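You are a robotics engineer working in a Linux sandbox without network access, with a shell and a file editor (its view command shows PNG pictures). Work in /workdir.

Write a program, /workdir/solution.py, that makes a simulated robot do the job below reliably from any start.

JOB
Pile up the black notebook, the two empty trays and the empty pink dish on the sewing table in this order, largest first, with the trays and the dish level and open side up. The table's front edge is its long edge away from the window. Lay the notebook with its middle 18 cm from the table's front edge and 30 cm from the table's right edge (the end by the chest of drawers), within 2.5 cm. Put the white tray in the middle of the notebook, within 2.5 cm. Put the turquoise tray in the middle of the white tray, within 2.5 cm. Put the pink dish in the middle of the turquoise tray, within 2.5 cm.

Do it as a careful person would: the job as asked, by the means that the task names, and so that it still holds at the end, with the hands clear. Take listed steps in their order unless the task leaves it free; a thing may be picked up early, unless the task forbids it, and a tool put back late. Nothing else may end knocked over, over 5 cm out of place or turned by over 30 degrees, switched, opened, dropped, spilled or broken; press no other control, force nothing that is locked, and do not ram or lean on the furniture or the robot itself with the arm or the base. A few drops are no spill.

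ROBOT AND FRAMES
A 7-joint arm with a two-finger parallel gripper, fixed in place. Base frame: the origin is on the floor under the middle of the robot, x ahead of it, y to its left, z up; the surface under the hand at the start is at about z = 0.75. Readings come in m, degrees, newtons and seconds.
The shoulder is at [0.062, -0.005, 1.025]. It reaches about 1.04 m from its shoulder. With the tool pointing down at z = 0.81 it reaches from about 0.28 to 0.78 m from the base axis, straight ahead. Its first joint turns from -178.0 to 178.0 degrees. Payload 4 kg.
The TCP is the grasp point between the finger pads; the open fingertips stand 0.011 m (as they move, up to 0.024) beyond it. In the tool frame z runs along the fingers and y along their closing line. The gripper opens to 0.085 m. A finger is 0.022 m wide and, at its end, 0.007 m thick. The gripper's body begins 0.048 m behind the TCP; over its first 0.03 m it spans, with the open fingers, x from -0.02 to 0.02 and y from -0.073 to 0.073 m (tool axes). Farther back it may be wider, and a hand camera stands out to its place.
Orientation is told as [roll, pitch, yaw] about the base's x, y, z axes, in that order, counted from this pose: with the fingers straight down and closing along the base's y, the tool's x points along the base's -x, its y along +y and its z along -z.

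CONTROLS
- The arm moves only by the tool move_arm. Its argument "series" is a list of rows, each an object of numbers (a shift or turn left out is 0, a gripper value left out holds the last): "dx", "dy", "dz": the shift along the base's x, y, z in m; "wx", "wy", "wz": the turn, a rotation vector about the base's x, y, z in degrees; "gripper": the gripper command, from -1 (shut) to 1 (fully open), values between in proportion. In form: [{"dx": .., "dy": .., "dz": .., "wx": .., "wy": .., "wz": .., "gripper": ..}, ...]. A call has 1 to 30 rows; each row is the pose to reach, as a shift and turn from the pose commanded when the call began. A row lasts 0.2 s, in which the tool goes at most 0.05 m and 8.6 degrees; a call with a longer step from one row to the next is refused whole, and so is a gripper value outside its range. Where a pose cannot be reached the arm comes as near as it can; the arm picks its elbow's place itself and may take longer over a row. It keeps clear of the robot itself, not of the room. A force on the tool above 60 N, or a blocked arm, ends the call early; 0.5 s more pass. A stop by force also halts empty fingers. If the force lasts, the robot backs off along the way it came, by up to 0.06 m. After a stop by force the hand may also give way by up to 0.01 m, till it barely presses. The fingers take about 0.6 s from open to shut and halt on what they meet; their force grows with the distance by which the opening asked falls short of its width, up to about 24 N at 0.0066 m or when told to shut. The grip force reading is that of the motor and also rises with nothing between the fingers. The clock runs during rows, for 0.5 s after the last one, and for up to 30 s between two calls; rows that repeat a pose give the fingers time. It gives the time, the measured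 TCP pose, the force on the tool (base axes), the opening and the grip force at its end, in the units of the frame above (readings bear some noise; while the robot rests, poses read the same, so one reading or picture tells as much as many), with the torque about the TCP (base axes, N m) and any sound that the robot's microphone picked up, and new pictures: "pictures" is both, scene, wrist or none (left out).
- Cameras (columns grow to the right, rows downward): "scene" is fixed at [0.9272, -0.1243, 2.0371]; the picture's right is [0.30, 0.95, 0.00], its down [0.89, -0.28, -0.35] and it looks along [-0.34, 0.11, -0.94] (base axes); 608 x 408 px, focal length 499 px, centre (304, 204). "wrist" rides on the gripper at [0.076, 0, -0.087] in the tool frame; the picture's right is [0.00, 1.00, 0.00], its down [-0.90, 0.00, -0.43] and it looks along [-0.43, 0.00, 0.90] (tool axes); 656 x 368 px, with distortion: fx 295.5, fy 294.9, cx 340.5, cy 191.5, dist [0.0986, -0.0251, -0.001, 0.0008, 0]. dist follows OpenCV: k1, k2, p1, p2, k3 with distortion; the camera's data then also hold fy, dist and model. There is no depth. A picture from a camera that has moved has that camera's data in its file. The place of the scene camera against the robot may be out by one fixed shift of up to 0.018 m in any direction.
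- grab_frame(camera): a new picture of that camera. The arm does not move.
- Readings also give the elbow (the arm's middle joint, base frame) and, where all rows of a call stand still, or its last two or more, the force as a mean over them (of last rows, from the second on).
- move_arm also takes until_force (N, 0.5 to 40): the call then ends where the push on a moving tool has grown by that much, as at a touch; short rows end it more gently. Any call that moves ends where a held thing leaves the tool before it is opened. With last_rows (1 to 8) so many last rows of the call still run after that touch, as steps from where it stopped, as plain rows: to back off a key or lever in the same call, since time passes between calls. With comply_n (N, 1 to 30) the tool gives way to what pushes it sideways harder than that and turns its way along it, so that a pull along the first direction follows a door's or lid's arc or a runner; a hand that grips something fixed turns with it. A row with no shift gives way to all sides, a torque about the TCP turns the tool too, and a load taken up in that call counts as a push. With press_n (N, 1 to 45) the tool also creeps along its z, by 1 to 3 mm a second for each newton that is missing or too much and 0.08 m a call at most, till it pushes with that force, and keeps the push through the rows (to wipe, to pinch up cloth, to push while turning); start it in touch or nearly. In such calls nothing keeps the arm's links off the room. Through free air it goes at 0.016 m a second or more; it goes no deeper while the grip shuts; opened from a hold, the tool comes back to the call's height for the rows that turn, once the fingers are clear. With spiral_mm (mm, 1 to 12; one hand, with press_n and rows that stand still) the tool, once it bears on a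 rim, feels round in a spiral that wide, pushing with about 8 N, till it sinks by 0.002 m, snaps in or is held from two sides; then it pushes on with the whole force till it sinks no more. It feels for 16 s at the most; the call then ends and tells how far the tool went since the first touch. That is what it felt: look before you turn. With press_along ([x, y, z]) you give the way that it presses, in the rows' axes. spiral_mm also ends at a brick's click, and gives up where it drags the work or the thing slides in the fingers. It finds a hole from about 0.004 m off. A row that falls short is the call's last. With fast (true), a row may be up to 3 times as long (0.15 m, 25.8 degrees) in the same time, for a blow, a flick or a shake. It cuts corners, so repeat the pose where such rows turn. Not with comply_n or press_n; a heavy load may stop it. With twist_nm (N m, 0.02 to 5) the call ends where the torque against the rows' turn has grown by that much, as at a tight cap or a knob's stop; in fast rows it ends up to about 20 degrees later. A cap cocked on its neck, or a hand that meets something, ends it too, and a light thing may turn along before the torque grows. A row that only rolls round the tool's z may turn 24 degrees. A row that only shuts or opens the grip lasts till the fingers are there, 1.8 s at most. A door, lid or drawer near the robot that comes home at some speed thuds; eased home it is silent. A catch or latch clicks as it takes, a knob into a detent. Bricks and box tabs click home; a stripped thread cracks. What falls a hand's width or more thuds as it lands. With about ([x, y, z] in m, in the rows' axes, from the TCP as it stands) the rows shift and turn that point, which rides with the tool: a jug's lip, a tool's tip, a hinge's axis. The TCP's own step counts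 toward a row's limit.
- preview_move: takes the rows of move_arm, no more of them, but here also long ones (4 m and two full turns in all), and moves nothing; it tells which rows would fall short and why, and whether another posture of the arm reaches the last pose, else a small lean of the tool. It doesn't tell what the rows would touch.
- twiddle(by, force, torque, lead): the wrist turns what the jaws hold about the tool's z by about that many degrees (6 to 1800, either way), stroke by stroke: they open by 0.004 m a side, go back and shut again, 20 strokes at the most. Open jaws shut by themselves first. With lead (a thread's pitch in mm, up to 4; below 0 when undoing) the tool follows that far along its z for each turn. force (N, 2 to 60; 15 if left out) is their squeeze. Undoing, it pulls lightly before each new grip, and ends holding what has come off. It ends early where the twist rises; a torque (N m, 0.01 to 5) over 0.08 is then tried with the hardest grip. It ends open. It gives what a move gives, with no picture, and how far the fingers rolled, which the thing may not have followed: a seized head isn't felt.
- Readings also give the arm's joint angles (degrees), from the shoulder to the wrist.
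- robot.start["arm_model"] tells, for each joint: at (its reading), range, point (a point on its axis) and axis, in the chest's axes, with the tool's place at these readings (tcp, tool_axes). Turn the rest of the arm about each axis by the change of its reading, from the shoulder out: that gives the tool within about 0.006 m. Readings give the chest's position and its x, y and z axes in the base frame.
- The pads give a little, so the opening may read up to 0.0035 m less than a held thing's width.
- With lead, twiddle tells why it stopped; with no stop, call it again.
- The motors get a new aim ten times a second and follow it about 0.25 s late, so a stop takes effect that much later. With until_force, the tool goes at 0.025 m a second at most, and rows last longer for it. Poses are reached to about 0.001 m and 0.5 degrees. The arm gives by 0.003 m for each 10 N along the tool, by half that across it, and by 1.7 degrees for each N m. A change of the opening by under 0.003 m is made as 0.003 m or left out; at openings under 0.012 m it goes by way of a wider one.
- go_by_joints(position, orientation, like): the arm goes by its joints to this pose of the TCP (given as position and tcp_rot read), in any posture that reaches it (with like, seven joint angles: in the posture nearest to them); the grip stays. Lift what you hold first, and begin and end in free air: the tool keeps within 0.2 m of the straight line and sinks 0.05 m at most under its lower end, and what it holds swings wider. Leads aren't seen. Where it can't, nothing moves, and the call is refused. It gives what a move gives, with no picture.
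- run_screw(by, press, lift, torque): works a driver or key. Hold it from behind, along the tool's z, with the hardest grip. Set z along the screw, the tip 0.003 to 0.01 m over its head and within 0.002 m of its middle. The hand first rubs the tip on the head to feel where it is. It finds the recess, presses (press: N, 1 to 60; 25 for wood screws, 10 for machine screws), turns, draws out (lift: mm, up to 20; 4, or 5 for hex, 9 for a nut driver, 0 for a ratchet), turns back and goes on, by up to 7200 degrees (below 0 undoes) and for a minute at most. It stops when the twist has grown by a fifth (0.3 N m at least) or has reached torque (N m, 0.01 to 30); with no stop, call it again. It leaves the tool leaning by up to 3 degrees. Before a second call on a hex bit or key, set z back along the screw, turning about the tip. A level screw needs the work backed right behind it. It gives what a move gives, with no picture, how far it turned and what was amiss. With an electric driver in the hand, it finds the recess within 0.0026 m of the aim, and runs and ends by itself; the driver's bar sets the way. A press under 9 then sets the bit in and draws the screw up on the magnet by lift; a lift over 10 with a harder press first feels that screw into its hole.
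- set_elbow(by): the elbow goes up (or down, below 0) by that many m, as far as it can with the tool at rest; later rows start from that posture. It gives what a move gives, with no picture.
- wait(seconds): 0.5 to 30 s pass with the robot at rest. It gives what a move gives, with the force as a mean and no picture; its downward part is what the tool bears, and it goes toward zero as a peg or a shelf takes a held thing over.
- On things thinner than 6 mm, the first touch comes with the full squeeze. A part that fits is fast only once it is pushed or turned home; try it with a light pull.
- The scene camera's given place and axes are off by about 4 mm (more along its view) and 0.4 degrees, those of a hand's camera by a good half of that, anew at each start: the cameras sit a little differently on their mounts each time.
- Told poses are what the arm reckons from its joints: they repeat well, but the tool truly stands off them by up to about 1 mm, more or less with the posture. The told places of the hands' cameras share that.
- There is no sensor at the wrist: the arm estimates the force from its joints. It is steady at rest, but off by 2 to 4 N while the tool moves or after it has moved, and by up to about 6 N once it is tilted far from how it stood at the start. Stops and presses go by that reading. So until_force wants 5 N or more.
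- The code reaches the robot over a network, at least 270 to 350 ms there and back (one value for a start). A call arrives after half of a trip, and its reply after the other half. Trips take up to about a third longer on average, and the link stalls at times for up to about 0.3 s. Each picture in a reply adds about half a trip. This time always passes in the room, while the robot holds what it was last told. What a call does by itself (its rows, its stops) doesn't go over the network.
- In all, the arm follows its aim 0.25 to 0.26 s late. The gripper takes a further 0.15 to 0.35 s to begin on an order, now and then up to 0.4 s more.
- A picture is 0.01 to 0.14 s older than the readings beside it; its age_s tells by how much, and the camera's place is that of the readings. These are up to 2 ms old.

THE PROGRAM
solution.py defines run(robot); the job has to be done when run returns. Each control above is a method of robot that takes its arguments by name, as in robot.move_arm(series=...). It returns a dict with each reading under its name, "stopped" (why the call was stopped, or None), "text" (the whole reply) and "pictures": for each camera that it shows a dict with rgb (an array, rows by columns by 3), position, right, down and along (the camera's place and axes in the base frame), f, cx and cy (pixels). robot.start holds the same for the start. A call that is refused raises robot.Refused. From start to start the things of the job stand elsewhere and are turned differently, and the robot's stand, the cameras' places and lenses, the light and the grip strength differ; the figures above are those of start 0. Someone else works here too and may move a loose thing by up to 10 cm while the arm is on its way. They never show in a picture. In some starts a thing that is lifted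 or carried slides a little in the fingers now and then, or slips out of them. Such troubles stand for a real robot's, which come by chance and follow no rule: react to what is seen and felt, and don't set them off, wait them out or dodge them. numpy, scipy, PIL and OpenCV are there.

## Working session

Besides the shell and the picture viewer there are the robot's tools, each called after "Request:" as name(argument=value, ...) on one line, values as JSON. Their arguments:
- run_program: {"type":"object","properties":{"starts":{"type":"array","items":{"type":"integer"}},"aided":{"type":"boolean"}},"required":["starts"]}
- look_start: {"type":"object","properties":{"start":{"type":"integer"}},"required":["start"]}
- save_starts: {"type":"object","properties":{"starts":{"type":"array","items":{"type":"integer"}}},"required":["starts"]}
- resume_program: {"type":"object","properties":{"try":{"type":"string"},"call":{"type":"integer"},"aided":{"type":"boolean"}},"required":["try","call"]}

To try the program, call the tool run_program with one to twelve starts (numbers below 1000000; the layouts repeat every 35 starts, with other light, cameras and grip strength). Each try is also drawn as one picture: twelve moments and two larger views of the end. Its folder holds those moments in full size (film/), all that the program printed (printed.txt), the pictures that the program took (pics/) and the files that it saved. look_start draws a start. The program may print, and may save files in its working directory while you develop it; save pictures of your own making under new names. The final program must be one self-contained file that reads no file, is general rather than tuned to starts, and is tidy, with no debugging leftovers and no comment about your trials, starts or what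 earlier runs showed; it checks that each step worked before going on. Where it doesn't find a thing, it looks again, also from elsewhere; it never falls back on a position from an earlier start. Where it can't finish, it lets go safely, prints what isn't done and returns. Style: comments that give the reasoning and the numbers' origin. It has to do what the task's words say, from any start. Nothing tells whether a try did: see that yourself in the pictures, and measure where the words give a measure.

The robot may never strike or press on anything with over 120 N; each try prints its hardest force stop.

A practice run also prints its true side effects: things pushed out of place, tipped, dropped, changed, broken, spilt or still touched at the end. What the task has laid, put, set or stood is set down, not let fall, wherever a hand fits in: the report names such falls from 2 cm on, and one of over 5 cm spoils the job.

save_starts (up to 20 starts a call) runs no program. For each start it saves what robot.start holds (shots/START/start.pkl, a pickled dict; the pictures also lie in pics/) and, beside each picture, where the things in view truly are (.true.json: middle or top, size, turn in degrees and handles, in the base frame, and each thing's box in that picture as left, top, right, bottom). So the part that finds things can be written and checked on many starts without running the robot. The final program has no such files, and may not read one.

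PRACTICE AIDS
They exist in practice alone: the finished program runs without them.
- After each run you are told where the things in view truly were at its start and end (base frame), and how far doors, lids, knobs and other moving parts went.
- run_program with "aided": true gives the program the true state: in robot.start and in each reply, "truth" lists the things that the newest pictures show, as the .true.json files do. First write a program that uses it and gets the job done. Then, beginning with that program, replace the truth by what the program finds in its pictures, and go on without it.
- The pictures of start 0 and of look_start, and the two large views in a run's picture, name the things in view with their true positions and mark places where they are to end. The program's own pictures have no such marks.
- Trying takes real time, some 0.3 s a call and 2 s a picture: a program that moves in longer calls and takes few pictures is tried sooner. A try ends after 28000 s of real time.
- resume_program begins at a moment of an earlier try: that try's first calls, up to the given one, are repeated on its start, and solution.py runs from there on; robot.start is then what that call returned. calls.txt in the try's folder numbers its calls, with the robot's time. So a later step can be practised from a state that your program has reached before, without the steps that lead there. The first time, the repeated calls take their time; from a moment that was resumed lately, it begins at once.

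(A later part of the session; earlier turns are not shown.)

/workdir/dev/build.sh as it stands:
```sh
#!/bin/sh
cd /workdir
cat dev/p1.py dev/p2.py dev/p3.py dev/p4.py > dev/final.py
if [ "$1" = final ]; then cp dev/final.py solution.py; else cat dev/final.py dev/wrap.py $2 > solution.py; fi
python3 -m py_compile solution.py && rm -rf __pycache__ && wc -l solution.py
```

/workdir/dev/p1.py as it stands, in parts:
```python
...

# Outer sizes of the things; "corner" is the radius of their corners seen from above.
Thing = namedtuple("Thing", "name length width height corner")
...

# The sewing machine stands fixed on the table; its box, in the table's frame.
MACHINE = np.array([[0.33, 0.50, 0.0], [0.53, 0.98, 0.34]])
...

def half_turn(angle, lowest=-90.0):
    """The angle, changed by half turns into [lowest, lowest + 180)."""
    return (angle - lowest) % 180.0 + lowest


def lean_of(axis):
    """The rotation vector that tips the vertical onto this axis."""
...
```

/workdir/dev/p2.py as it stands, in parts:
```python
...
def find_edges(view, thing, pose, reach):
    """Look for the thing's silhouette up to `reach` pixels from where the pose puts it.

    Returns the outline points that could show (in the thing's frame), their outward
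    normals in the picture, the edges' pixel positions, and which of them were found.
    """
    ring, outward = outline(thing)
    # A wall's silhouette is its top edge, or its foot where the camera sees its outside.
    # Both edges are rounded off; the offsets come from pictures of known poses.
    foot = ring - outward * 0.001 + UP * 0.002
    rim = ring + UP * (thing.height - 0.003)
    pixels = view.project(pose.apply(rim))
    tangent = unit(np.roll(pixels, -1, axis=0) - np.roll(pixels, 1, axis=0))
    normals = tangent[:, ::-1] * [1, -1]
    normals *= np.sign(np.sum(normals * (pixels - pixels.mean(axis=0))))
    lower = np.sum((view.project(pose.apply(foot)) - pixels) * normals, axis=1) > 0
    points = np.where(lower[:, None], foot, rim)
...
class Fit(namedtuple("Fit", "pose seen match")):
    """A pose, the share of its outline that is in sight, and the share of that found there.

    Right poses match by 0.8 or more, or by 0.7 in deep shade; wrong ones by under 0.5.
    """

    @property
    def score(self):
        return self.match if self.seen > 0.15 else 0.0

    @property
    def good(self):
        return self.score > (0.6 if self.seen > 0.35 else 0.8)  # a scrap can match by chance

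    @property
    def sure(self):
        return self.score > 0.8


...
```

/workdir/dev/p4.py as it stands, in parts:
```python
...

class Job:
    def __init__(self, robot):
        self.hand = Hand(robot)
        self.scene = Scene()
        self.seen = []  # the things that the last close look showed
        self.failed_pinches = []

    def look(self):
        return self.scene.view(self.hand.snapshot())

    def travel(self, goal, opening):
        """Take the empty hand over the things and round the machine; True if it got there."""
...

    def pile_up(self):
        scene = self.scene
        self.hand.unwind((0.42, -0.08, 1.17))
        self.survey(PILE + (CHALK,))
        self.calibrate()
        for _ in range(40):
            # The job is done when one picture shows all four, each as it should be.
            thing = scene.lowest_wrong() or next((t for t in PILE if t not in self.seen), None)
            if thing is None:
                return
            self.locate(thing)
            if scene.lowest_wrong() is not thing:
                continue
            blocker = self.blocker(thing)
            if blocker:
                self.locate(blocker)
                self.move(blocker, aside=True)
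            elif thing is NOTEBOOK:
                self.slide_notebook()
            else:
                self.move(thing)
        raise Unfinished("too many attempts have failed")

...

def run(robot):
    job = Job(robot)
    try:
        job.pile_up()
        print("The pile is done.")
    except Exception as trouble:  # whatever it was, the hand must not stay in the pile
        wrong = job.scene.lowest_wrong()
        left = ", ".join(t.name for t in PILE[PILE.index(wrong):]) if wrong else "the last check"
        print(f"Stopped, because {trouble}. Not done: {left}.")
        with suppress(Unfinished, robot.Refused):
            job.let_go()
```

```bash
cd /workdir && python3 - <<'EOF'
import re
def sub(path, old, new):
    s = open(path).read()
    assert s.count(old) == 1, (path, old, s.count(old))
    open(path, "w").write(s.replace(old, new))

sub("dev/p1.py", '# Outer sizes of the things; "corner" is the radius of their corners seen from above.',
    '# The measured outer sizes of the things; "corner" is their corners\' radius seen from above.')
sub("dev/p1.py", "# The sewing machine stands fixed on the table; its box, in the table's frame.",
    "# The sewing machine is fixed to the table; the box round it, in the table's frame.")
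sub("dev/p2.py", "    Right poses match by 0.8 or more, or by 0.7 in deep shade; wrong ones by under 0.5.\n",
    "    Deep shade can take a third of a true outline; a wrong pose fits two sides at best.\n")
sub("dev/p2.py", "    # Both edges are rounded off; the offsets come from pictures of known poses.",
    "    # Both edges are rounded off, which puts them 2 to 3 mm inside the wall's height.")
sub("dev/p4.py", "class Job:\n    def __init__", 'class Job:\n    """Looks, slides and carries until the pile stands."""\n\n    def __init__')
sub("dev/p4.py", "    def pile_up(self):\n        scene = self.scene\n",
    '    def pile_up(self):\n        """Mend the lowest wrong layer, again and again; a plain run needs five rounds."""\n        scene = self.scene\n')
sub("dev/p4.py", "def run(robot):\n", 'def run(robot):\n    """Do the job; if that fails, say what is left and let go safely."""\n')
EOF
sed -i 's/; a plain run needs five rounds\./, until none is left./' dev/p4.py
dev/build.sh final
python3 - <<'EOF'
import ast, re
src = open("/workdir/solution.py").read()
print("long:", [(i+1, len(l)) for i, l in enumerate(src.splitlines()) if len(l) > 100])
print("trailing:", [i+1 for i, l in enumerate(src.splitlines()) if l != l.rstrip()])
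tree = ast.parse(src)
names = set()
for n in ast.walk(tree):
    if isinstance(n, (ast.FunctionDef, ast.ClassDef)): names.add(n.name)
    elif isinstance(n, (ast.Import, ast.ImportFrom)): names |= {a.asname or a.name for a in n.names}
    elif isinstance(n, ast.Name) and isinstance(n.ctx, ast.Store): names.add(n.id)
    elif isinstance(n, ast.Attribute) and isinstance(n.ctx, ast.Store): names.add(n.attr)
print("once:", [n for n in names if len(re.findall(r"\b%s\b" % n, src)) < 2])
# locals never read
for f in ast.walk(tree):
    if isinstance(f, ast.FunctionDef):
        st = {n.id for n in ast.walk(f) if isinstance(n, ast.Name) and isinstance(n.ctx, ast.Store)} | {a.arg for a in f.args.args}
        ld = {n.id for n in ast.walk(f) if isinstance(n, ast.Name) and isinstance(n.ctx, ast.Load)}
        if st - ld - {"_", "self"}: print(f.name, st - ld)
EOF
grep -n -i -E "trial|start[s ]|truth|debug|open\(|print\(" solution.py; grep -n -B3 -A1 "^# ------" solution.py | head -60
```

```text
1185 solution.py
long: []
trailing: []
once: ['__matmul__', 'half_turn']
132:            points.append(start + (end - start) * part)
857:    start = scene.table.inverse().apply(notebook.pos)
1131:            print(f"The {thing.name} slipped out of the fingers.")
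1179:        print("The pile is done.")
1183:        print(f"Stopped, because {trouble}. Not done: {left}.")
18-import numpy as np
19-from scipy.spatial.transform import Rotation
20-
21:# ------------------------------------------------------------------------------ the job
22-
--
50-    return PILE[PILE.index(thing) + 1:]
51-
52-
53:# ----------------------------------------------------------------------------- geometry
54-
--
152-    return float(np.interp(opening, [0.015, 0.03, 0.06, 0.085], [0.0241, 0.0234, 0.019, 0.011]))
153-
154-
155:# ------------------------------------------------------------------------------- vision
156-
--
463-            break
464-    return best
465-
466:# ------------------------------------------------------------------------------ the arm
467-
--
590-        return self.robot.grab_frame(camera="wrist")["pictures"]["wrist"], self.pose, self.opening
591-
592-
593:# -------------------------------------------------------------- where the things are now
594-
--
735-        return next((thing for thing in PILE if not self.placed(thing)), None)
736-
737-
738:# ----------------------------------------------------------------------------- planning
739-
--
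866-    return max(options, key=lambda option: option[0])[1:]
867-
868-
869:# ------------------------------------------------------------------------------ the work
870-
```

```bash
cd /workdir && grep -n half_turn dev/wrap.py dev/inj*.py dev/dg.py dev/z.py; python3 - <<'EOF'
s = open("dev/p1.py").read()
old = '''def half_turn(angle, lowest=-90.0):
    """The angle, changed by half turns into [lowest, lowest + 180)."""
    return (angle - lowest) % 180.0 + lowest


'''
assert old in s
open("dev/p1.py", "w").write(s.replace(old, ""))
w = open("dev/wrap.py").read()
if "half_turn" in w:
    open("dev/wrap.py", "w").write("\n\n" + old + w)
s = open("dev/p2.py").read().rstrip("\n") + "\n\n\n"
open("dev/p2.py", "w").write(s)
s = open("dev/p3.py").read()
s = s.replace("# ------------------------------------------------------------------------------ the arm\n", "# ------------------------------------------------------------------------------ the arm\n")
open("dev/p3.py", "w").write(s)
EOF
dev/build.sh final; sed -n 455,468p solution.py; cp solution.py dev/final_v1.py
```

```text
dev/wrap.py:12:    if t: s+=' ERR%s y%.1f t%.0f'%(r3(p.apply([0,0,th.height/2])-t['centre']),half_turn(p.yaw-t['yaw']-90*(t['size'][0]<t['size'][1])),t['tilt'])
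1181 solution.py
    for fit in fits:
        best = max(best, fit, key=lambda f: f.score)
        if best.sure:
            break
    return best


# ------------------------------------------------------------------------------ the arm

SHOULDER = np.array([0.062, -0.005, 1.025])
OPEN = 0.085
# The last joint's stop lies near a yaw of 0. Between 70 and 250 degrees it is never met
# anywhere over this end of the table, and that half turn is all a symmetric gripper needs.
LOWEST_YAW = 70.0
```

Request:
run_program(starts=[1002,1003,1004,1005,1006,1007,1008,1009,1010,1011,1012,1013])

```text
start 1002: the program ran to its end; ended at 164 s after 95 calls; force stops 0; side effects: none; picture: runs/019_start1002/film.png
truly, at the start (base frame, m): notebook middle [0.433, 0.186, 0.756], turned -90.0 degrees; clip tray middle [0.669, 0.069, 0.759], turned -90.0 degrees; bobbin tray middle [0.654, -0.127, 0.758], turned -90.0 degrees; clip tray top [0.669, 0.069, 0.753], turned -90.0 degrees; button dish middle [0.476, -0.239, 0.762], turned -90.0 degrees; tailor's chalk middle [0.581, 0.13, 0.753], turned -90.0 degrees; stitch length dial middle [0.665, 0.289, 0.9], turned to 60.0 degrees (shut 0.0, open 120.0); power switch middle [0.7, 0.216, 0.796], turned to 24.0 degrees (shut 0.0, open 24.0)
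truly, at the end (base frame, m): notebook middle [0.464, -0.005, 0.756], turned -90.0 degrees; clip tray middle [0.463, -0.013, 0.772], turned 0.0 degrees; bobbin tray middle [0.463, -0.008, 0.775], turned 0.0 degrees; clip tray top [0.463, -0.013, 0.766], turned 0.0 degrees; button dish middle [0.463, -0.006, 0.795], turned 180.0 degrees; tailor's chalk middle [0.581, 0.13, 0.753], turned -90.0 degrees
truly, parts that move: stitch length dial turns from 0 (shut) to 120 (open) degrees: 60 at the start, 60 to 60 on the way, 60 at the end; power switch turns from 0 (shut) to 24 (open) degrees: 24 at the start, 24 to 24 on the way, 24 at the end; stitch dial turns from 0 (shut) to 120 (open) degrees: 0 at the start, 0 to 0 on the way, 0 at the end; handwheel turns from 0 (shut) to 360 (open) degrees: 0 at the start, 0 to 0 on the way, 0 at the end; accessory drawer slides from 0 (shut) to 56 (open) mm: 0 at the start, 0 to 0 on the way, 0 at the end
The pile is done.

start 1003: the program ran to its end; ended at 180 s after 112 calls; force stops 0; side effects: none; picture: runs/019_start1003/film.png
truly, at the start (base frame, m): notebook middle [0.437, 0.327, 0.756], turned -90.0 degrees; front of the sewing table top [0.405, 0.6, 0.75], turned -90.0 degrees; clip tray middle [0.645, 0.026, 0.759], turned -90.0 degrees; bobbin tray middle [0.7, -0.17, 0.758], turned -90.0 degrees; clip tray top [0.645, 0.026, 0.753], turned -90.0 degrees; button dish middle [0.51, -0.197, 0.762], turned -90.0 degrees; stitch dial middle [0.683, 0.339, 0.984], turned to 0.0 degrees (shut 0.0, open 120.0); stitch length dial middle [0.665, 0.339, 0.9], turned to 60.0 degrees (shut 0.0, open 120.0); bobbin winder switch middle [0.731, 0.319, 1.047], slid to 0.0 (shut 0.0,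 open 0.007); bobbin winder spindle middle [0.742, 0.318, 1.05], turned to 0.0 degrees (shut 0.0, open 360.0); handwheel middle [0.75, 0.257, 0.984], turned to 0.0 degrees (shut 0.0, open 360.0); tailor's chalk middle [0.581, 0.18, 0.753], turned -90.0 degrees; power switch middle [0.7, 0.266, 0.796], turned to 24.0 degrees (shut 0.0, open 24.0); sewing machine middle [0.707, 0.487, 0.92], turned -90.0 degrees; bobbin cover catch middle [0.722, 0.563, 0.833], slid to -0.0 (shut 0.0, open 0.004); accessory drawer middle [0.636, 0.583, 0.778], slid to 0.0 (shut 0.0, open 0.056)
truly, at the end (base frame, m): notebook middle [0.459, 0.039, 0.756], turned -90.0 degrees; front of the sewing table top [0.405, 0.6, 0.75], turned -90.0 degrees; clip tray middle [0.465, 0.032, 0.772], turned 0.0 degrees; bobbin tray middle [0.465, 0.037, 0.775], turned 1.0 degrees; clip tray top [0.465, 0.032, 0.766], turned 0.0 degrees; button dish middle [0.465, 0.037, 0.795], turned -179.0 degrees; tailor's chalk middle [0.581, 0.18, 0.753], turned -90.0 degrees; handwheel middle [0.75, 0.257, 0.984], turned to 0.0 degrees (shut 0.0, open 360.0); stitch length dial middle [0.665, 0.339, 0.9], turned to 60.0 degrees (shut 0.0, open 120.0); stitch dial middle [0.683, 0.339, 0.984], turned to 0.0 degrees (shut 0.0, open 120.0); bobbin winder switch middle [0.731, 0.319, 1.047], slid to 0.0 (shut 0.0, open 0.007); bobbin winder spindle middle [0.742, 0.318, 1.05], turned to 0.0 degrees (shut 0.0, open 360.0)
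truly, parts that move: stitch dial turns from 0 (shut) to 120 (open) degrees: 0 at the start, 0 to 0 on the way, 0 at the end; stitch length dial turns from 0 (shut) to 120 (open) degrees: 60 at the start, 60 to 60 on the way, 60 at the end; bobbin winder switch slides from 0 (shut) to 7 (open) mm: 0 at the start, 0 to 0 on the way, 0 at the end; bobbin winder spindle turns from 0 (shut) to 360 (open) degrees: 0 at the start, 0 to 0 on the way, 0 at the end; handwheel turns from 0 (shut) to 360 (open) degrees: 0 at the start, 0 to 0 on the way, 0 at the end; power switch turns from 0 (shut) to 24 (open) degrees: 24 at the start, 24 to 24 on the way, 24 at the end; bobbin cover catch slides from 0 (shut) to 4 (open) mm: -0 at the start, -0 to -0 on the way, -0 at the end; accessory drawer slides from 0 (shut) to 56 (open) mm: 0 at the start, 0 to 0 on the way, 0 at the end
The white tray slipped out of the fingers.
The pile is done.

start 1004: the program ran to its end; ended at 138 s after 92 calls; force stops 0; side effects: none; picture: runs/019_start1004/film.png
truly, at the start (base frame, m): notebook middle [0.389, 0.071, 0.756], turned -90.0 degrees; front of the sewing table top [0.355, 0.5, 0.75], turned -90.0 degrees; clip tray middle [0.788, -0.094, 0.759], turned -90.0 degrees; bobbin tray middle [0.611, -0.063, 0.758], turned -90.0 degrees; clip tray top [0.788, -0.094, 0.753], turned -90.0 degrees; button dish middle [0.347, -0.266, 0.762], turned -90.0 degrees; tailor's chalk middle [0.531, 0.08, 0.753], turned -90.0 degrees; handwheel middle [0.7, 0.157, 0.984], turned to 0.0 degrees (shut 0.0, open 360.0)
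truly, at the end (base frame, m): notebook middle [0.414, -0.067, 0.756], turned -90.0 degrees; front of the sewing table top [0.355, 0.5, 0.75], turned -90.0 degrees; clip tray middle [0.404, -0.076, 0.772], turned -1.0 degrees; bobbin tray middle [0.404, -0.07, 0.775], turned -1.0 degrees; clip tray top [0.404, -0.076, 0.766], turned -1.0 degrees; button dish middle [0.406, -0.069, 0.795], turned 179.0 degrees; tailor's chalk middle [0.531, 0.08, 0.753], turned -90.0 degrees; handwheel middle [0.7, 0.157, 0.984], turned to 0.0 degrees (shut 0.0, open 360.0); stitch length dial middle [0.615, 0.239, 0.9], turned to 60.0 degrees (shut 0.0, open 120.0); stitch dial middle [0.633, 0.239, 0.984], turned to 0.0 degrees (shut 0.0, open 120.0); bobbin winder switch middle [0.681, 0.219, 1.047], slid to 0.0 (shut 0.0, open 0.007); bobbin winder spindle middle [0.692, 0.218, 1.05], turned to 0.0 degrees (shut 0.0, open 360.0)
truly, parts that move: handwheel turns from 0 (shut) to 360 (open) degrees: 0 at the start, 0 to 0 on the way, 0 at the end; bobbin winder switch slides from 0 (shut) to 7 (open) mm: 0 at the start, 0 to 0 on the way, 0 at the end; bobbin winder spindle turns from 0 (shut) to 360 (open) degrees: 0 at the start, 0 to 0 on the way, 0 at the end; stitch dial turns from 0 (shut) to 120 (open) degrees: 0 at the start, 0 to 0 on the way, 0 at the end; stitch length dial turns from 0 (shut) to 120 (open) degrees: 60 at the start, 60 to 60 on the way, 60 at the end; power switch turns from 0 (shut) to 24 (open) degrees: 24 at the start, 24 to 24 on the way, 24 at the end
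The white tray slipped out of the fingers.
The pile is done.

start 1005: the program ran to its end; ended at 197 s after 125 calls; force stops 0; side effects: none; picture: runs/019_start1005/film.png
truly, at the start (base frame, m): notebook middle [0.428, 0.207, 0.756], turned -90.0 degrees; front of the sewing table top [0.355, 0.5, 0.75], turned -90.0 degrees; clip tray middle [0.788, -0.093, 0.759], turned -90.0 degrees; bobbin tray middle [0.657, -0.223, 0.758], turned -90.0 degrees; clip tray top [0.788, -0.093, 0.753], turned -90.0 degrees; button dish middle [0.468, -0.249, 0.762], turned -90.0 degrees; handwheel middle [0.7, 0.157, 0.984], turned to 0.0 degrees (shut 0.0, open 360.0); tailor's chalk middle [0.531, 0.08, 0.753], turned -90.0 degrees; stitch dial middle [0.633, 0.239, 0.984], turned to 0.0 degrees (shut 0.0, open 120.0); stitch length dial middle [0.615, 0.239, 0.9], turned to 60.0 degrees (shut 0.0, open 120.0); bobbin winder switch middle [0.681, 0.219, 1.047], slid to 0.0 (shut 0.0, open 0.007); sewing machine middle [0.657, 0.387, 0.92], turned -90.0 degrees
truly, at the end (base frame, m): notebook middle [0.415, -0.062, 0.756], turned -90.0 degrees; front of the sewing table top [0.355, 0.5, 0.75], turned -90.0 degrees; clip tray middle [0.414, -0.07, 0.772], turned 1.0 degrees; bobbin tray middle [0.414, -0.063, 0.775], turned 1.0 degrees; clip tray top [0.414, -0.07, 0.766], turned 1.0 degrees; button dish middle [0.412, -0.063, 0.795], turned -179.0 degrees; tailor's chalk middle [0.531, 0.08, 0.753], turned -90.0 degrees; handwheel middle [0.7, 0.157, 0.984], turned to 0.0 degrees (shut 0.0, open 360.0); stitch length dial middle [0.615, 0.239, 0.9], turned to 60.0 degrees (shut 0.0, open 120.0); stitch dial middle [0.633, 0.239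, 0.984], turned to 0.0 degrees (shut 0.0, open 120.0); bobbin winder switch middle [0.681, 0.219, 1.047], slid to 0.0 (shut 0.0, open 0.007)
truly, parts that move: handwheel turns from 0 (shut) to 360 (open) degrees: 0 at the start, 0 to 0 on the way, 0 at the end; stitch dial turns from 0 (shut) to 120 (open) degrees: 0 at the start, 0 to 0 on the way, 0 at the end; stitch length dial turns from 0 (shut) to 120 (open) degrees: 60 at the start, 60 to 60 on the way, 60 at the end; bobbin winder switch slides from 0 (shut) to 7 (open) mm: 0 at the start, 0 to 0 on the way, 0 at the end; speed slider slides from 0 (shut) to 42 (open) mm: 0 at the start, 0 to 0 on the way, 0 at the end; power switch turns from 0 (shut) to 24 (open) degrees: 24 at the start, 24 to 24 on the way, 24 at the end; accessory drawer slides from 0 (shut) to 56 (open) mm: 0 at the start, 0 to 0 on the way, 0 at the end
The turquoise tray slipped out of the fingers.
The turquoise tray slipped out of the fingers.
The pile is done.

start 1006: the program ran to its end; ended at 158 s after 93 calls; force stops 0; side effects: none; picture: runs/019_start1006/film.png
truly, at the start (base frame, m): notebook middle [0.53, 0.406, 0.756], turned -90.0 degrees; front of the sewing table top [0.455, 0.6, 0.75], turned -90.0 degrees; clip tray middle [0.82, -0.115, 0.759], turned -90.0 degrees; bobbin tray middle [0.692, -0.142, 0.758], turned -90.0 degrees; clip tray top [0.82, -0.115, 0.753], turned -90.0 degrees; button dish middle [0.533, -0.175, 0.762], turned -90.0 degrees; tailor's chalk middle [0.631, 0.18, 0.753], turned -90.0 degrees
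truly, at the end (base frame, m): notebook middle [0.503, 0.036, 0.756], turned -90.0 degrees; front of the sewing table top [0.455, 0.6, 0.75], turned -90.0 degrees; clip tray middle [0.505, 0.031, 0.772], turned 0.0 degrees; bobbin tray middle [0.505, 0.035, 0.775], turned 1.0 degrees; clip tray top [0.505, 0.031, 0.766], turned 0.0 degrees; button dish middle [0.505, 0.036, 0.795], turned -179.0 degrees; tailor's chalk middle [0.631, 0.18, 0.753], turned -90.0 degrees
truly, parts that move: stitch dial turns from 0 (shut) to 120 (open) degrees: 0 at the start, 0 to 0 on the way, 0 at the end; stitch length dial turns from 0 (shut) to 120 (open) degrees: 60 at the start, 60 to 60 on the way, 60 at the end; handwheel turns from 0 (shut) to 360 (open) degrees: 0 at the start, 0 to 0 on the way, 0 at the end; power switch turns from 0 (shut) to 24 (open) degrees: 24 at the start, 24 to 24 on the way, 24 at the end; accessory drawer slides from 0 (shut) to 56 (open) mm: 0 at the start, 0 to 0 on the way, 0 at the end; bobbin cover catch slides from 0 (shut) to 4 (open) mm: -0 at the start, -0 to -0 on the way, -0 at the end
The pile is done.

start 1007: the program ran to its end; ended at 159 s after 97 calls; force stops 0; side effects: none; picture: runs/019_start1007/film.png
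truly, at the start (base frame, m): notebook middle [0.394, 0.371, 0.756], turned -90.0 degrees; front of the sewing table top [0.355, 0.55, 0.75], turned -90.0 degrees; clip tray middle [0.619, -0.01, 0.759], turned -90.0 degrees; bobbin tray middle [0.635, -0.228, 0.758], turned -90.0 degrees; clip tray top [0.619, -0.01, 0.753], turned -90.0 degrees; button dish middle [0.305, -0.208, 0.762], turned -90.0 degrees; stitch dial middle [0.633, 0.289, 0.984], turned to 0.0 degrees (shut 0.0, open 120.0); handwheel middle [0.7, 0.207, 0.984], turned to 0.0 degrees (shut 0.0, open 360.0); stitch length dial middle [0.615, 0.289, 0.9], turned to 60.0 degrees (shut 0.0, open 120.0); bobbin winder switch middle [0.681, 0.269, 1.047], slid to 0.0 (shut 0.0, open 0.007); bobbin winder spindle middle [0.692, 0.268, 1.05], turned to 0.0 degrees (shut 0.0, open 360.0); tailor's chalk middle [0.531, 0.13, 0.753], turned -90.0 degrees; power switch middle [0.65, 0.216, 0.796], turned to 24.0 degrees (shut 0.0, open 24.0); spool of thread middle [0.718, 0.338, 1.066], turned -90.0 degrees; sewing machine middle [0.657, 0.437, 0.92], turned -90.0 degrees
truly, at the end (base frame, m): notebook middle [0.413, -0.007, 0.756], turned -90.0 degrees; front of the sewing table top [0.355, 0.55, 0.75], turned -90.0 degrees; clip tray middle [0.413, -0.014, 0.772], turned 0.0 degrees; bobbin tray middle [0.413, -0.009, 0.775], turned 0.0 degrees; clip tray top [0.413, -0.014, 0.766], turned 0.0 degrees; button dish middle [0.413, -0.006, 0.795], turned 180.0 degrees; tailor's chalk middle [0.531, 0.13, 0.753], turned -90.0 degrees; handwheel middle [0.7, 0.207, 0.984], turned to 0.0 degrees (shut 0.0, open 360.0); stitch length dial middle [0.615, 0.289, 0.9], turned to 60.0 degrees (shut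 0.0, open 120.0); power switch middle [0.65, 0.216, 0.796], turned to 24.0 degrees (shut 0.0, open 24.0); stitch dial middle [0.633, 0.289, 0.984], turned to 0.0 degrees (shut 0.0, open 120.0); bobbin winder switch middle [0.681, 0.269, 1.047], slid to 0.0 (shut 0.0, open 0.007); bobbin winder spindle middle [0.692, 0.268, 1.05], turned to 0.0 degrees (shut 0.0, open 360.0)
truly, parts that move: stitch dial turns from 0 (shut) to 120 (open) degrees: 0 at the start, 0 to 0 on the way, 0 at the end; handwheel turns from 0 (shut) to 360 (open) degrees: 0 at the start, 0 to 0 on the way, 0 at the end; stitch length dial turns from 0 (shut) to 120 (open) degrees: 60 at the start, 60 to 60 on the way, 60 at the end; bobbin winder switch slides from 0 (shut) to 7 (open) mm: 0 at the start, 0 to 0 on the way, 0 at the end; bobbin winder spindle turns from 0 (shut) to 360 (open) degrees: 0 at the start, 0 to 0 on the way, 0 at the end; power switch turns from 0 (shut) to 24 (open) degrees: 24 at the start, 24 to 24 on the way, 24 at the end; accessory drawer slides from 0 (shut) to 56 (open) mm: 0 at the start, 0 to 0 on the way, 0 at the end; bobbin cover catch slides from 0 (shut) to 4 (open) mm: -0 at the start, -0 to -0 on the way, -0 at the end
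The pile is done.

start 1008: the program ran to its end; ended at 153 s after 95 calls; force stops 0; side effects: none; picture: runs/019_start1008/film.png
truly, at the start (base frame, m): notebook middle [0.434, 0.374, 0.756], turned -90.0 degrees; front of the sewing table top [0.405, 0.5, 0.75], turned -90.0 degrees; clip tray middle [0.666, 0.027, 0.759], turned -90.0 degrees; bobbin tray middle [0.704, -0.201, 0.758], turned -90.0 degrees; clip tray top [0.666, 0.027, 0.753], turned -90.0 degrees; button dish middle [0.401, -0.247, 0.762], turned -90.0 degrees
truly, at the end (base frame, m): notebook middle [0.465, -0.063, 0.756], turned -90.0 degrees; front of the sewing table top [0.405, 0.5, 0.75], turned -90.0 degrees; clip tray middle [0.466, -0.073, 0.772], turned 1.0 degrees; bobbin tray middle [0.466, -0.066, 0.775], turned 1.0 degrees; clip tray top [0.466, -0.073, 0.766], turned 1.0 degrees; button dish middle [0.467, -0.065, 0.795], turned -179.0 degrees; tailor's chalk middle [0.581, 0.08, 0.753], turned -90.0 degrees; handwheel middle [0.75, 0.157, 0.984], turned to 0.0 degrees (shut 0.0, open 360.0); stitch length dial middle [0.665, 0.239, 0.9], turned to 60.0 degrees (shut 0.0, open 120.0); stitch dial middle [0.683, 0.239, 0.984], turned to 0.0 degrees (shut 0.0, open 120.0); bobbin winder switch middle [0.731, 0.219, 1.047], slid to 0.0 (shut 0.0, open 0.007); bobbin winder spindle middle [0.742, 0.218, 1.05], turned to 0.0 degrees (shut 0.0, open 360.0)
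truly, parts that move: handwheel turns from 0 (shut) to 360 (open) degrees: 0 at the start, 0 to 0 on the way, 0 at the end; bobbin winder switch slides from 0 (shut) to 7 (open) mm: 0 at the start, 0 to 0 on the way, 0 at the end; stitch dial turns from 0 (shut) to 120 (open) degrees: 0 at the start, 0 to 0 on the way, 0 at the end; bobbin winder spindle turns from 0 (shut) to 360 (open) degrees: 0 at the start, 0 to 0 on the way, 0 at the end; stitch length dial turns from 0 (shut) to 120 (open) degrees: 60 at the start, 60 to 60 on the way, 60 at the end; speed slider slides from 0 (shut) to 42 (open) mm: 0 at the start, 0 to 0 on the way, 0 at the end; power switch turns from 0 (shut) to 24 (open) degrees: 24 at the start, 24 to 24 on the way, 24 at the end; accessory drawer slides from 0 (shut) to 56 (open) mm: 0 at the start, 0 to 0 on the way, 0 at the end
The pile is done.

start 1009: the program ran to its end; ended at 189 s after 123 calls; force stops 0; side effects: none; picture: runs/019_start1009/film.png
truly, at the start (base frame, m): notebook middle [0.423, 0.392, 0.756], turned -90.0 degrees; clip tray middle [0.812, -0.012, 0.759], turned -90.0 degrees; bobbin tray middle [0.694, -0.041, 0.758], turned -90.0 degrees; clip tray top [0.812, -0.012, 0.753], turned -90.0 degrees; button dish middle [0.448, -0.132, 0.762], turned -90.0 degrees
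truly, at the end (base frame, m): notebook middle [0.464, 0.044, 0.756], turned -90.0 degrees; clip tray middle [0.465, 0.038, 0.772], turned 180.0 degrees; bobbin tray middle [0.465, 0.043, 0.775], turned 0.0 degrees; clip tray top [0.465, 0.038, 0.766], turned 180.0 degrees; button dish middle [0.465, 0.039, 0.795], turned 179.0 degrees; tailor's chalk middle [0.581, 0.18, 0.753], turned -90.0 degrees; handwheel middle [0.75, 0.257, 0.984], turned to 0.0 degrees (shut 0.0, open 360.0); stitch length dial middle [0.665, 0.339, 0.9], turned to 60.0 degrees (shut 0.0, open 120.0); stitch dial middle [0.683, 0.339, 0.984], turned to 0.0 degrees (shut 0.0, open 120.0); bobbin winder switch middle [0.731, 0.319, 1.047], slid to 0.0 (shut 0.0, open 0.007); bobbin winder spindle middle [0.742, 0.318, 1.05], turned to 0.0 degrees (shut 0.0, open 360.0)
truly, parts that move: stitch dial turns from 0 (shut) to 120 (open) degrees: 0 at the start, 0 to 0 on the way, 0 at the end; bobbin winder switch slides from 0 (shut) to 7 (open) mm: 0 at the start, 0 to 0 on the way, 0 at the end; bobbin winder spindle turns from 0 (shut) to 360 (open) degrees: 0 at the start, 0 to 0 on the way, 0 at the end; handwheel turns from 0 (shut) to 360 (open) degrees: 0 at the start, 0 to 0 on the way, 0 at the end; stitch length dial turns from 0 (shut) to 120 (open) degrees: 60 at the start, 60 to 60 on the way, 60 at the end; speed slider slides from 0 (shut) to 42 (open) mm: 0 at the start, 0 to 0 on the way, 0 at the end; power switch turns from 0 (shut) to 24 (open) degrees: 24 at the start, 24 to 24 on the way, 24 at the end; accessory drawer slides from 0 (shut) to 56 (open) mm: 0 at the start, 0 to 0 on the way, 0 at the end
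The pile is done.

start 1010: the program ran to its end; ended at 152 s after 101 calls; force stops 0; side effects: none; picture: runs/019_start1010/film.png
truly, at the start (base frame, m): notebook middle [0.432, 0.211, 0.756], turned -90.0 degrees; front of the sewing table top [0.405, 0.6, 0.75], turned -90.0 degrees; clip tray middle [0.832, 0.009, 0.759], turned -90.0 degrees; bobbin tray middle [0.72, -0.129, 0.758], turned -90.0 degrees; clip tray top [0.832, 0.009, 0.753], turned -90.0 degrees; button dish middle [0.354, -0.173, 0.762], turned -90.0 degrees
truly, at the end (base frame, m): notebook middle [0.463, 0.039, 0.756], turned -90.0 degrees; front of the sewing table top [0.405, 0.6, 0.75], turned -90.0 degrees; clip tray middle [0.465, 0.036, 0.772], turned 0.0 degrees; bobbin tray middle [0.464, 0.04, 0.775], turned 0.0 degrees; clip tray top [0.465, 0.036, 0.766], turned 0.0 degrees; button dish middle [0.465, 0.041, 0.795], turned 180.0 degrees; tailor's chalk middle [0.581, 0.18, 0.753], turned -90.0 degrees; handwheel middle [0.75, 0.257, 0.984], turned to 0.0 degrees (shut 0.0, open 360.0); stitch length dial middle [0.665, 0.339, 0.9], turned to 60.0 degrees (shut 0.0, open 120.0); stitch dial middle [0.683, 0.339, 0.984], turned to 0.0 degrees (shut 0.0, open 120.0); bobbin winder switch middle [0.731, 0.319, 1.047], slid to 0.0 (shut 0.0, open 0.007); bobbin winder spindle middle [0.742, 0.318, 1.05], turned to 0.0 degrees (shut 0.0, open 360.0)
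truly, parts that move: stitch dial turns from 0 (shut) to 120 (open) degrees: 0 at the start, 0 to 0 on the way, 0 at the end; bobbin winder switch slides from 0 (shut) to 7 (open) mm: 0 at the start, 0 to 0 on the way, 0 at the end; bobbin winder spindle turns from 0 (shut) to 360 (open) degrees: 0 at the start, 0 to 0 on the way, 0 at the end; handwheel turns from 0 (shut) to 360 (open) degrees: 0 at the start, 0 to 0 on the way, 0 at the end; stitch length dial turns from 0 (shut) to 120 (open) degrees: 60 at the start, 60 to 60 on the way, 60 at the end; speed slider slides from 0 (shut) to 42 (open) mm: 0 at the start, 0 to 0 on the way, 0 at the end; power switch turns from 0 (shut) to 24 (open) degrees: 24 at the start, 24 to 24 on the way, 24 at the end; accessory drawer slides from 0 (shut) to 56 (open) mm: 0 at the start, 0 to 0 on the way, 0 at the end
The pile is done.

start 1011: the program ran to its end; ended at 162 s after 101 calls; force stops 0; side effects: none; picture: runs/019_start1011/film.png
truly, at the start (base frame, m): notebook middle [0.477, 0.234, 0.756], turned -90.0 degrees; front of the sewing table top [0.405, 0.5, 0.75], turned -90.0 degrees; clip tray middle [0.85, -0.119, 0.759], turned -90.0 degrees; bobbin tray middle [0.717, -0.298, 0.758], turned -90.0 degrees; clip tray top [0.85, -0.119, 0.753], turned -90.0 degrees; button dish middle [0.488, -0.278, 0.762], turned -90.0 degrees
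truly, at the end (base frame, m): notebook middle [0.448, -0.058, 0.756], turned -87.0 degrees; front of the sewing table top [0.405, 0.5, 0.75], turned -90.0 degrees; clip tray middle [0.449, -0.067, 0.772], turned 2.0 degrees; bobbin tray middle [0.449, -0.06, 0.775], turned 2.0 degrees; clip tray top [0.449, -0.067, 0.766], turned 2.0 degrees; button dish middle [0.449, -0.058, 0.795], turned -178.0 degrees; tailor's chalk middle [0.581, 0.08, 0.753], turned -90.0 degrees; handwheel middle [0.75, 0.157, 0.984], turned to 0.0 degrees (shut 0.0, open 360.0); stitch length dial middle [0.665, 0.239, 0.9], turned to 60.0 degrees (shut 0.0, open 120.0); power switch middle [0.7, 0.166, 0.796], turned to 24.0 degrees (shut 0.0, open 24.0); stitch dial middle [0.683, 0.239, 0.984], turned to 0.0 degrees (shut 0.0, open 120.0); bobbin winder switch middle [0.731, 0.219, 1.047], slid to 0.0 (shut 0.0, open 0.007); bobbin winder spindle middle [0.742, 0.218, 1.05], turned to 0.0 degrees (shut 0.0, open 360.0)
truly, parts that move: handwheel turns from 0 (shut) to 360 (open) degrees: 0 at the start, 0 to 0 on the way, 0 at the end; bobbin winder switch slides from 0 (shut) to 7 (open) mm: 0 at the start, 0 to 0 on the way, 0 at the end; stitch dial turns from 0 (shut) to 120 (open) degrees: 0 at the start, 0 to 0 on the way, 0 at the end; bobbin winder spindle turns from 0 (shut) to 360 (open) degrees: 0 at the start, 0 to 0 on the way, 0 at the end; stitch length dial turns from 0 (shut) to 120 (open) degrees: 60 at the start, 60 to 60 on the way, 60 at the end; speed slider slides from 0 (shut) to 42 (open) mm: 0 at the start, 0 to 0 on the way, 0 at the end; power switch turns from 0 (shut) to 24 (open) degrees: 24 at the start, 24 to 24 on the way, 24 at the end; accessory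 drawer slides from 0 (shut) to 56 (open) mm: 0 at the start, 0 to 0 on the way, 0 at the end
The pile is done.

start 1012: the program ran to its end; ended at 174 s after 108 calls; force stops 0; side effects: none; picture: runs/019_start1012/film.png
truly, at the start (base frame, m): notebook middle [0.442, 0.407, 0.756], turned -90.0 degrees; front of the sewing table top [0.405, 0.55, 0.75], turned -90.0 degrees; clip tray middle [0.678, 0.098, 0.759], turned -90.0 degrees; bobbin tray middle [0.723, -0.081, 0.758], turned -90.0 degrees; clip tray top [0.678, 0.098, 0.753], turned -90.0 degrees; button dish middle [0.423, -0.199, 0.762], turned -90.0 degrees
truly, at the end (base frame, m): notebook middle [0.46, -0.009, 0.756], turned -90.0 degrees; front of the sewing table top [0.405, 0.55, 0.75], turned -90.0 degrees; clip tray middle [0.461, -0.018, 0.772], turned 0.0 degrees; bobbin tray middle [0.461, -0.012, 0.775], turned 0.0 degrees; clip tray top [0.461, -0.018, 0.766], turned 0.0 degrees; button dish middle [0.46, -0.011, 0.795], turned 180.0 degrees; tailor's chalk middle [0.581, 0.13, 0.753], turned -90.0 degrees; handwheel middle [0.75, 0.207, 0.984], turned to 0.0 degrees (shut 0.0, open 360.0); stitch length dial middle [0.665, 0.289, 0.9], turned to 60.0 degrees (shut 0.0, open 120.0); power switch middle [0.7, 0.216, 0.796], turned to 24.0 degrees (shut 0.0, open 24.0); stitch dial middle [0.683, 0.289, 0.984], turned to 0.0 degrees (shut 0.0, open 120.0); bobbin winder switch middle [0.731, 0.269, 1.047], slid to 0.0 (shut 0.0, open 0.007)
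truly, parts that move: stitch dial turns from 0 (shut) to 120 (open) degrees: 0 at the start, 0 to 0 on the way, 0 at the end; bobbin winder switch slides from 0 (shut) to 7 (open) mm: 0 at the start, 0 to 0 on the way, 0 at the end; stitch length dial turns from 0 (shut) to 120 (open) degrees: 60 at the start, 60 to 60 on the way, 60 at the end; handwheel turns from 0 (shut) to 360 (open) degrees: 0 at the start, 0 to 0 on the way, 0 at the end; speed slider slides from 0 (shut) to 42 (open) mm: 0 at the start, 0 to 0 on the way, 0 at the end; power switch turns from 0 (shut) to 24 (open) degrees: 24 at the start, 24 to 24 on the way, 24 at the end; accessory drawer slides from 0 (shut) to 56 (open) mm: 0 at the start, 0 to 0 on the way, 0 at the end; bobbin cover catch slides from 0 (shut) to 4 (open) mm: -0 at the start, -0 to -0 on the way, -0 at the end
The turquoise tray slipped out of the fingers.
The pile is done.

start 1013: the program ran to its end; ended at 164 s after 102 calls; force stops 0; side effects: none; picture: runs/019_start1013/film.png
truly, at the start (base frame, m): notebook middle [0.454, 0.448, 0.756], turned -90.0 degrees; front of the sewing table top [0.405, 0.6, 0.75], turned -90.0 degrees; clip tray middle [0.656, 0.077, 0.759], turned -90.0 degrees; bobbin tray middle [0.692, -0.106, 0.758], turned -90.0 degrees; clip tray top [0.656, 0.077, 0.753], turned -90.0 degrees; button dish middle [0.426, -0.136, 0.762], turned -90.0 degrees; stitch dial middle [0.683, 0.339, 0.984], turned to 0.0 degrees (shut 0.0, open 120.0); stitch length dial middle [0.665, 0.339, 0.9], turned to 60.0 degrees (shut 0.0, open 120.0); bobbin winder switch middle [0.731, 0.319, 1.047], slid to 0.0 (shut 0.0, open 0.007); bobbin winder spindle middle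 [0.742, 0.318, 1.05], turned to 0.0 degrees (shut 0.0, open 360.0); tailor's chalk middle [0.581, 0.18, 0.753], turned -90.0 degrees; handwheel middle [0.75, 0.257, 0.984], turned to 0.0 degrees (shut 0.0, open 360.0); speed slider middle [0.703, 0.506, 1.004], slid to 0.0 (shut 0.0, open 0.042); power switch middle [0.7, 0.266, 0.796], turned to 24.0 degrees (shut 0.0, open 24.0); sewing machine middle [0.707, 0.487, 0.92], turned -90.0 degrees; spool of thread middle [0.768, 0.388, 1.066], turned -90.0 degrees
truly, at the end (base frame, m): notebook middle [0.462, 0.039, 0.756], turned -90.0 degrees; front of the sewing table top [0.405, 0.6, 0.75], turned -90.0 degrees; clip tray middle [0.463, 0.03, 0.772], turned 1.0 degrees; bobbin tray middle [0.463, 0.037, 0.775], turned 0.0 degrees; clip tray top [0.463, 0.03, 0.766], turned 1.0 degrees; button dish middle [0.462, 0.038, 0.795], turned 180.0 degrees; tailor's chalk middle [0.581, 0.18, 0.753], turned -90.0 degrees; handwheel middle [0.75, 0.257, 0.984], turned to 0.0 degrees (shut 0.0, open 360.0); stitch length dial middle [0.665, 0.339, 0.9], turned to 60.0 degrees (shut 0.0, open 120.0); stitch dial middle [0.683, 0.339, 0.984], turned to 0.0 degrees (shut 0.0, open 120.0); bobbin winder switch middle [0.731, 0.319, 1.047], slid to 0.0 (shut 0.0, open 0.007); bobbin winder spindle middle [0.742, 0.318, 1.05], turned to 0.0 degrees (shut 0.0, open 360.0)
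truly, parts that move: stitch dial turns from 0 (shut) to 120 (open) degrees: 0 at the start, 0 to 0 on the way, 0 at the end; stitch length dial turns from 0 (shut) to 120 (open) degrees: 60 at the start, 60 to 60 on the way, 60 at the end; bobbin winder switch slides from 0 (shut) to 7 (open) mm: 0 at the start, 0 to 0 on the way, 0 at the end; bobbin winder spindle turns from 0 (shut) to 360 (open) degrees: 0 at the start, 0 to 0 on the way, 0 at the end; handwheel turns from 0 (shut) to 360 (open) degrees: 0 at the start, 0 to 0 on the way, 0 at the end; speed slider slides from 0 (shut) to 42 (open) mm: 0 at the start, 0 to 0 on the way, 0 at the end; power switch turns from 0 (shut) to 24 (open) degrees: 24 at the start, 24 to 24 on the way, 24 at the end; accessory drawer slides from 0 (shut) to 56 (open) mm: 0 at the start, 0 to 0 on the way, 0 at the end
The pile is done.
```

View /workdir/runs/019_start1011/film.png

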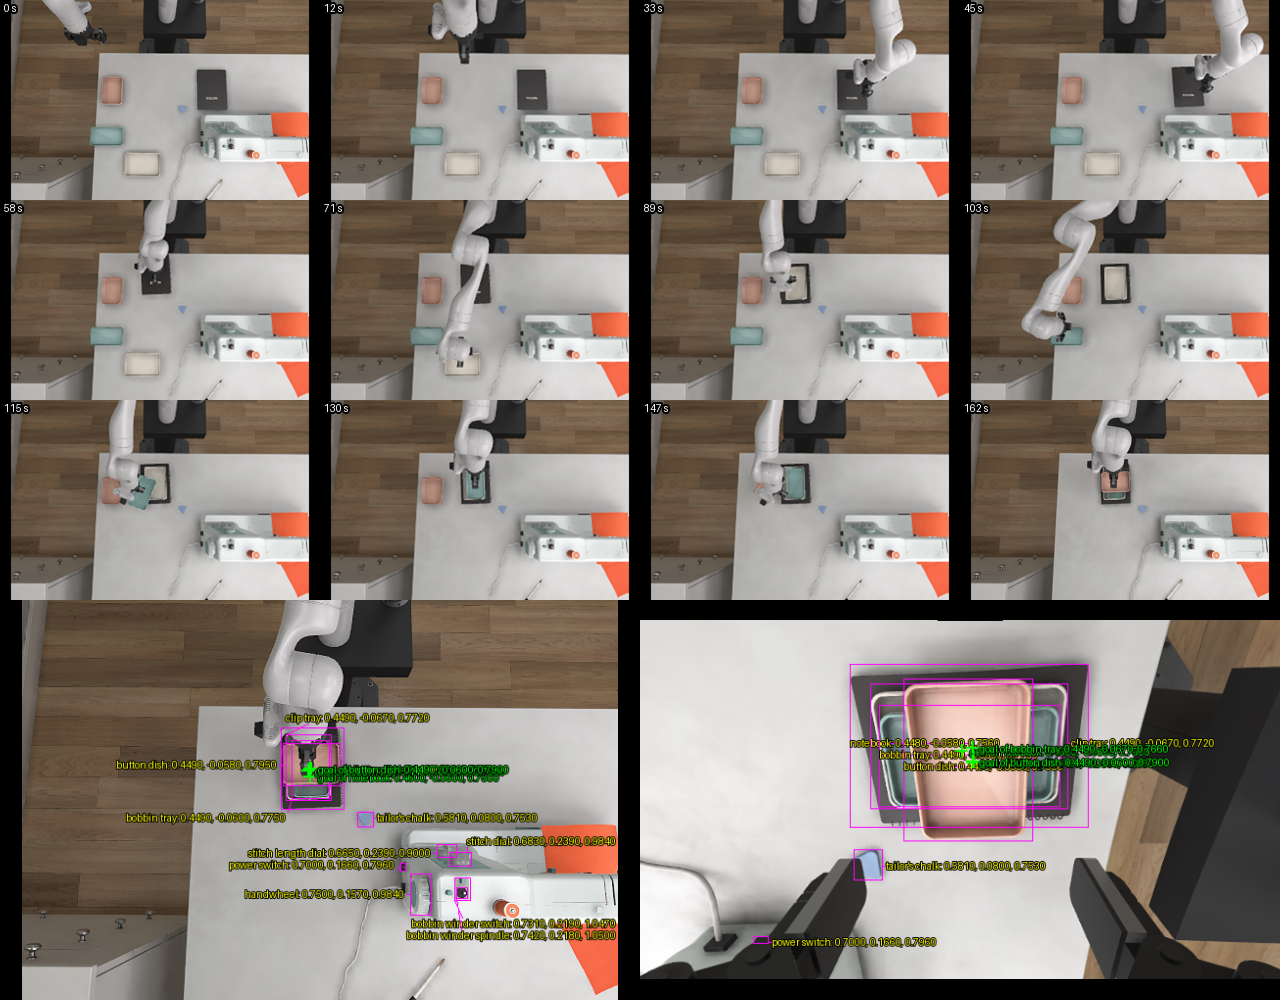

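```bash
cd /workdir && ls runs/019_start1011 runs/019_start1011/film | head -40; ls runs/019_start1011/pics | wc -l; sed -n 1,200p runs/019_start1011/calls.txt | cut -c1-110 | head -60
```

```text
runs/019_start1011:
calls.txt
film
film.png
pics
printed.txt
solution.py

runs/019_start1011/film:
00_0s.png
01_12s.png
02_33s.png
03_45s.png
04_58s.png
05_71s.png
06_89s.png
07_103s.png
08_115s.png
09_130s.png
10_147s.png
11_162s.png
86
1 1.7 s move_arm
2 5.9 s go_by_joints
3 8.7 s move_arm
4 9.0 s grab_frame
5 11.8 s move_arm
6 12.1 s grab_frame
7 14.8 s move_arm
8 15.2 s grab_frame
9 23.8 s move_arm
10 24.1 s grab_frame
11 28.0 s move_arm
12 28.3 s grab_frame
13 32.6 s move_arm
14 32.9 s grab_frame
15 35.2 s move_arm
16 37.6 s move_arm
17 38.0 s grab_frame
18 40.6 s move_arm
19 42.3 s move_arm
20 42.6 s grab_frame
21 45.0 s move_arm
22 45.4 s grab_frame
23 47.7 s move_arm
24 50.1 s move_arm
25 50.4 s grab_frame
26 51.9 s move_arm
27 53.4 s move_arm
28 53.7 s grab_frame
29 57.8 s move_arm
30 58.1 s grab_frame
31 59.9 s move_arm
32 60.2 s grab_frame
33 62.4 s move_arm
34 64.1 s move_arm
35 64.4 s grab_frame
36 67.8 s move_arm
37 68.2 s grab_frame
38 70.5 s move_arm
39 70.9 s grab_frame
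40 73.5 s move_arm
41 75.0 s move_arm
42 76.6 s move_arm
43 76.9 s grab_frame
44 79.4 s move_arm
45 79.7 s grab_frame
46 82.2 s move_arm
47 82.5 s grab_frame
48 85.0 s move_arm
49 85.3 s grab_frame
50 86.6 s move_arm
51 86.9 s grab_frame
52 89.4 s move_arm
53 89.7 s grab_frame
54 91.5 s move_arm
55 93.1 s move_arm
56 97.0 s move_arm
57 97.3 s grab_frame
58 100.4 s move_arm
59 100.7 s grab_frame
60 102.9 s move_arm
```

```bash
cd /workdir && dev/build.sh dev && cat dev/wrap.py
```

```text
1252 solution.py


def half_turn(angle, lowest=-90.0):
    """The angle, changed by half turns into [lowest, lowest + 180)."""
    return (angle - lowest) % 180.0 + lowest




# ---- development logging ----
import pickle, traceback, time, functools
NAME={NOTEBOOK:'notebook',WHITE:'clip tray',TURQUOISE:'bobbin tray',PINK:'button dish',CHALK:"tailor's chalk"}
LOG=open('log.txt','w'); TRUTH={}; SHOTS=[]; JOB=[]
def log(*a): print(*a,file=LOG,flush=True)
def r3(v,k=1000): return '['+' '.join('%.1f'%(x*k) for x in np.ravel(v))+']'
def fp(th,p):
    s='%s %s y%.1f t%.1f'%(th.name[:2],r3(p.pos),p.yaw,p.tilt)
    t=TRUTH.get(NAME[th])
    if t: s+=' ERR%s y%.1f t%.0f'%(r3(p.apply([0,0,th.height/2])-t['centre']),half_turn(p.yaw-t['yaw']-90*(t['size'][0]<t['size'][1])),t['tilt'])
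    return s
class Spy:
    def __init__(s,r): s.r=r; s.start=r.start; s.Refused=r.Refused; s.n=0
    def move_arm(s,**k):
        s.n+=1; o=s.r.move_arm(**k)
        opt={a:b for a,b in k.items() if a!='series'}
        if o['stopped'] or opt: log('   #%d t%.0f'%(s.n,o['t']),len(k['series']),opt,r3(o['position']),r3(o['tcp_rot'],1),'F',r3(o['wrist_force'],1),'w%.1f'%(o['gripper_width']*1000),(o['stopped'] or '')[:60])
        return o
    def go_by_joints(s,**k): s.n+=1; o=s.r.go_by_joints(**k); log('joints',o['joint angles']); return o
    def grab_frame(s,**k):
        s.n+=1; o=s.r.grab_frame(**k)
        for t in [t for t in o.get('truth',[]) if 'centre' in t]:
            if t['name'] in TRUTH and 'centre' in t and t['name'] in NAME.values() and apart(t['centre'],TRUTH[t['name']]['centre'])>0.004 and not JOB[0].hand.pinching: log('   TRUE MOVE',t['name'],TRUTH[t['name']]['centre'],t['centre'])
            TRUTH[t['name']]=t
        j=JOB[0]; SHOTS.append(dict(n=s.n,p=j.hand.pose.pos,R=j.hand.pose.rot,w=j.hand.opening,cast=j.scene.cast,e=j.scene.camera_error,table=j.scene.table and tuple(j.scene.table),poses={t.name:tuple(p) for t,p in j.scene.poses.items()},truth=dict(TRUTH),cam={a:b for a,b in o['pictures']['wrist'].items() if a!='rgb'}))
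        pickle.dump(SHOTS,open('shots.pkl','wb'))
        y,l=yaw_and_lean(j.hand.pose)
        log(' pic #%d t%.0f'%(s.n,j.hand.reading['t']),r3(j.hand.pose.pos),'yaw %.0f'%y,r3(l,1),'w%.1f'%(j.hand.opening*1000))
        return o
def traced(cls,name,after=None):
    f=getattr(cls,name)
    def g(self,*a,**k):
        if after is None: log(name.upper(),*[x.name for x in a if isinstance(x,Thing)],k or '')
        o=f(self,*a,**k)
        if after: after(self,o,*a,**k)
        return o
    setattr(cls,name,g)
for n in ('survey','locate','slide_notebook','move','pick','deliver','carry'): traced(Job,n)
def _find(self,o,view,thing,disturbed=False):
    if o.seen>0.15 or disturbed: log('     %s%s s%.2f m%.2f'%('*' if disturbed else '',fp(thing,o.pose) if o.pose else thing.name+' none',o.seen,o.match))
traced(Scene,'follow',_find)
traced(Scene,'discover',lambda s,o,v,t,g=None:_find(s,o,v,t,True))
traced(Job,'calibrate',lambda s,o: log('CAMERA',r3(s.scene.camera_error),'table',r3(s.scene.table.pos),round(s.scene.table.yaw,2),'chalk',s.scene.poses.get(CHALK) and r3(s.scene.poses[CHALK].pos)))
traced(Job,'check_hold',lambda s,o,th,h: log('     HELD',fp(th,s.scene.poses[th]),'in tool',r3(o.pos),r3(lean_of(-o.rot[:,2]),1)) if o else log('     LOST'))
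_cg=choose_grasp
def choose_grasp(scene,thing,failed):
    g=_cg(scene,thing,failed); t=scene.poses[thing]@g.tool; y,l=yaw_and_lean(t)
    log('   grasp',r3(g.tool.pos),'yaw %.0f'%y,r3(l,1),g.opening,'room %.1f'%(1000*finger_room(scene,thing,t,g.opening))); return g
_init=Job.__init__
def _i(self,r): _init(self,r); JOB[:]=[self]
Job.__init__=_i
_pu0=Job.pile_up
def _pu1(self):
    try: _pu0(self)
    except Exception: log(traceback.format_exc()); raise
Job.pile_up=_pu1
_run=run
def run(robot):
    t0=time.process_time()
    try: _run(Spy(robot))
    except Exception: log(traceback.format_exc()); print(traceback.format_exc()[-600:])
    log('cpu',time.process_time()-t0)
```

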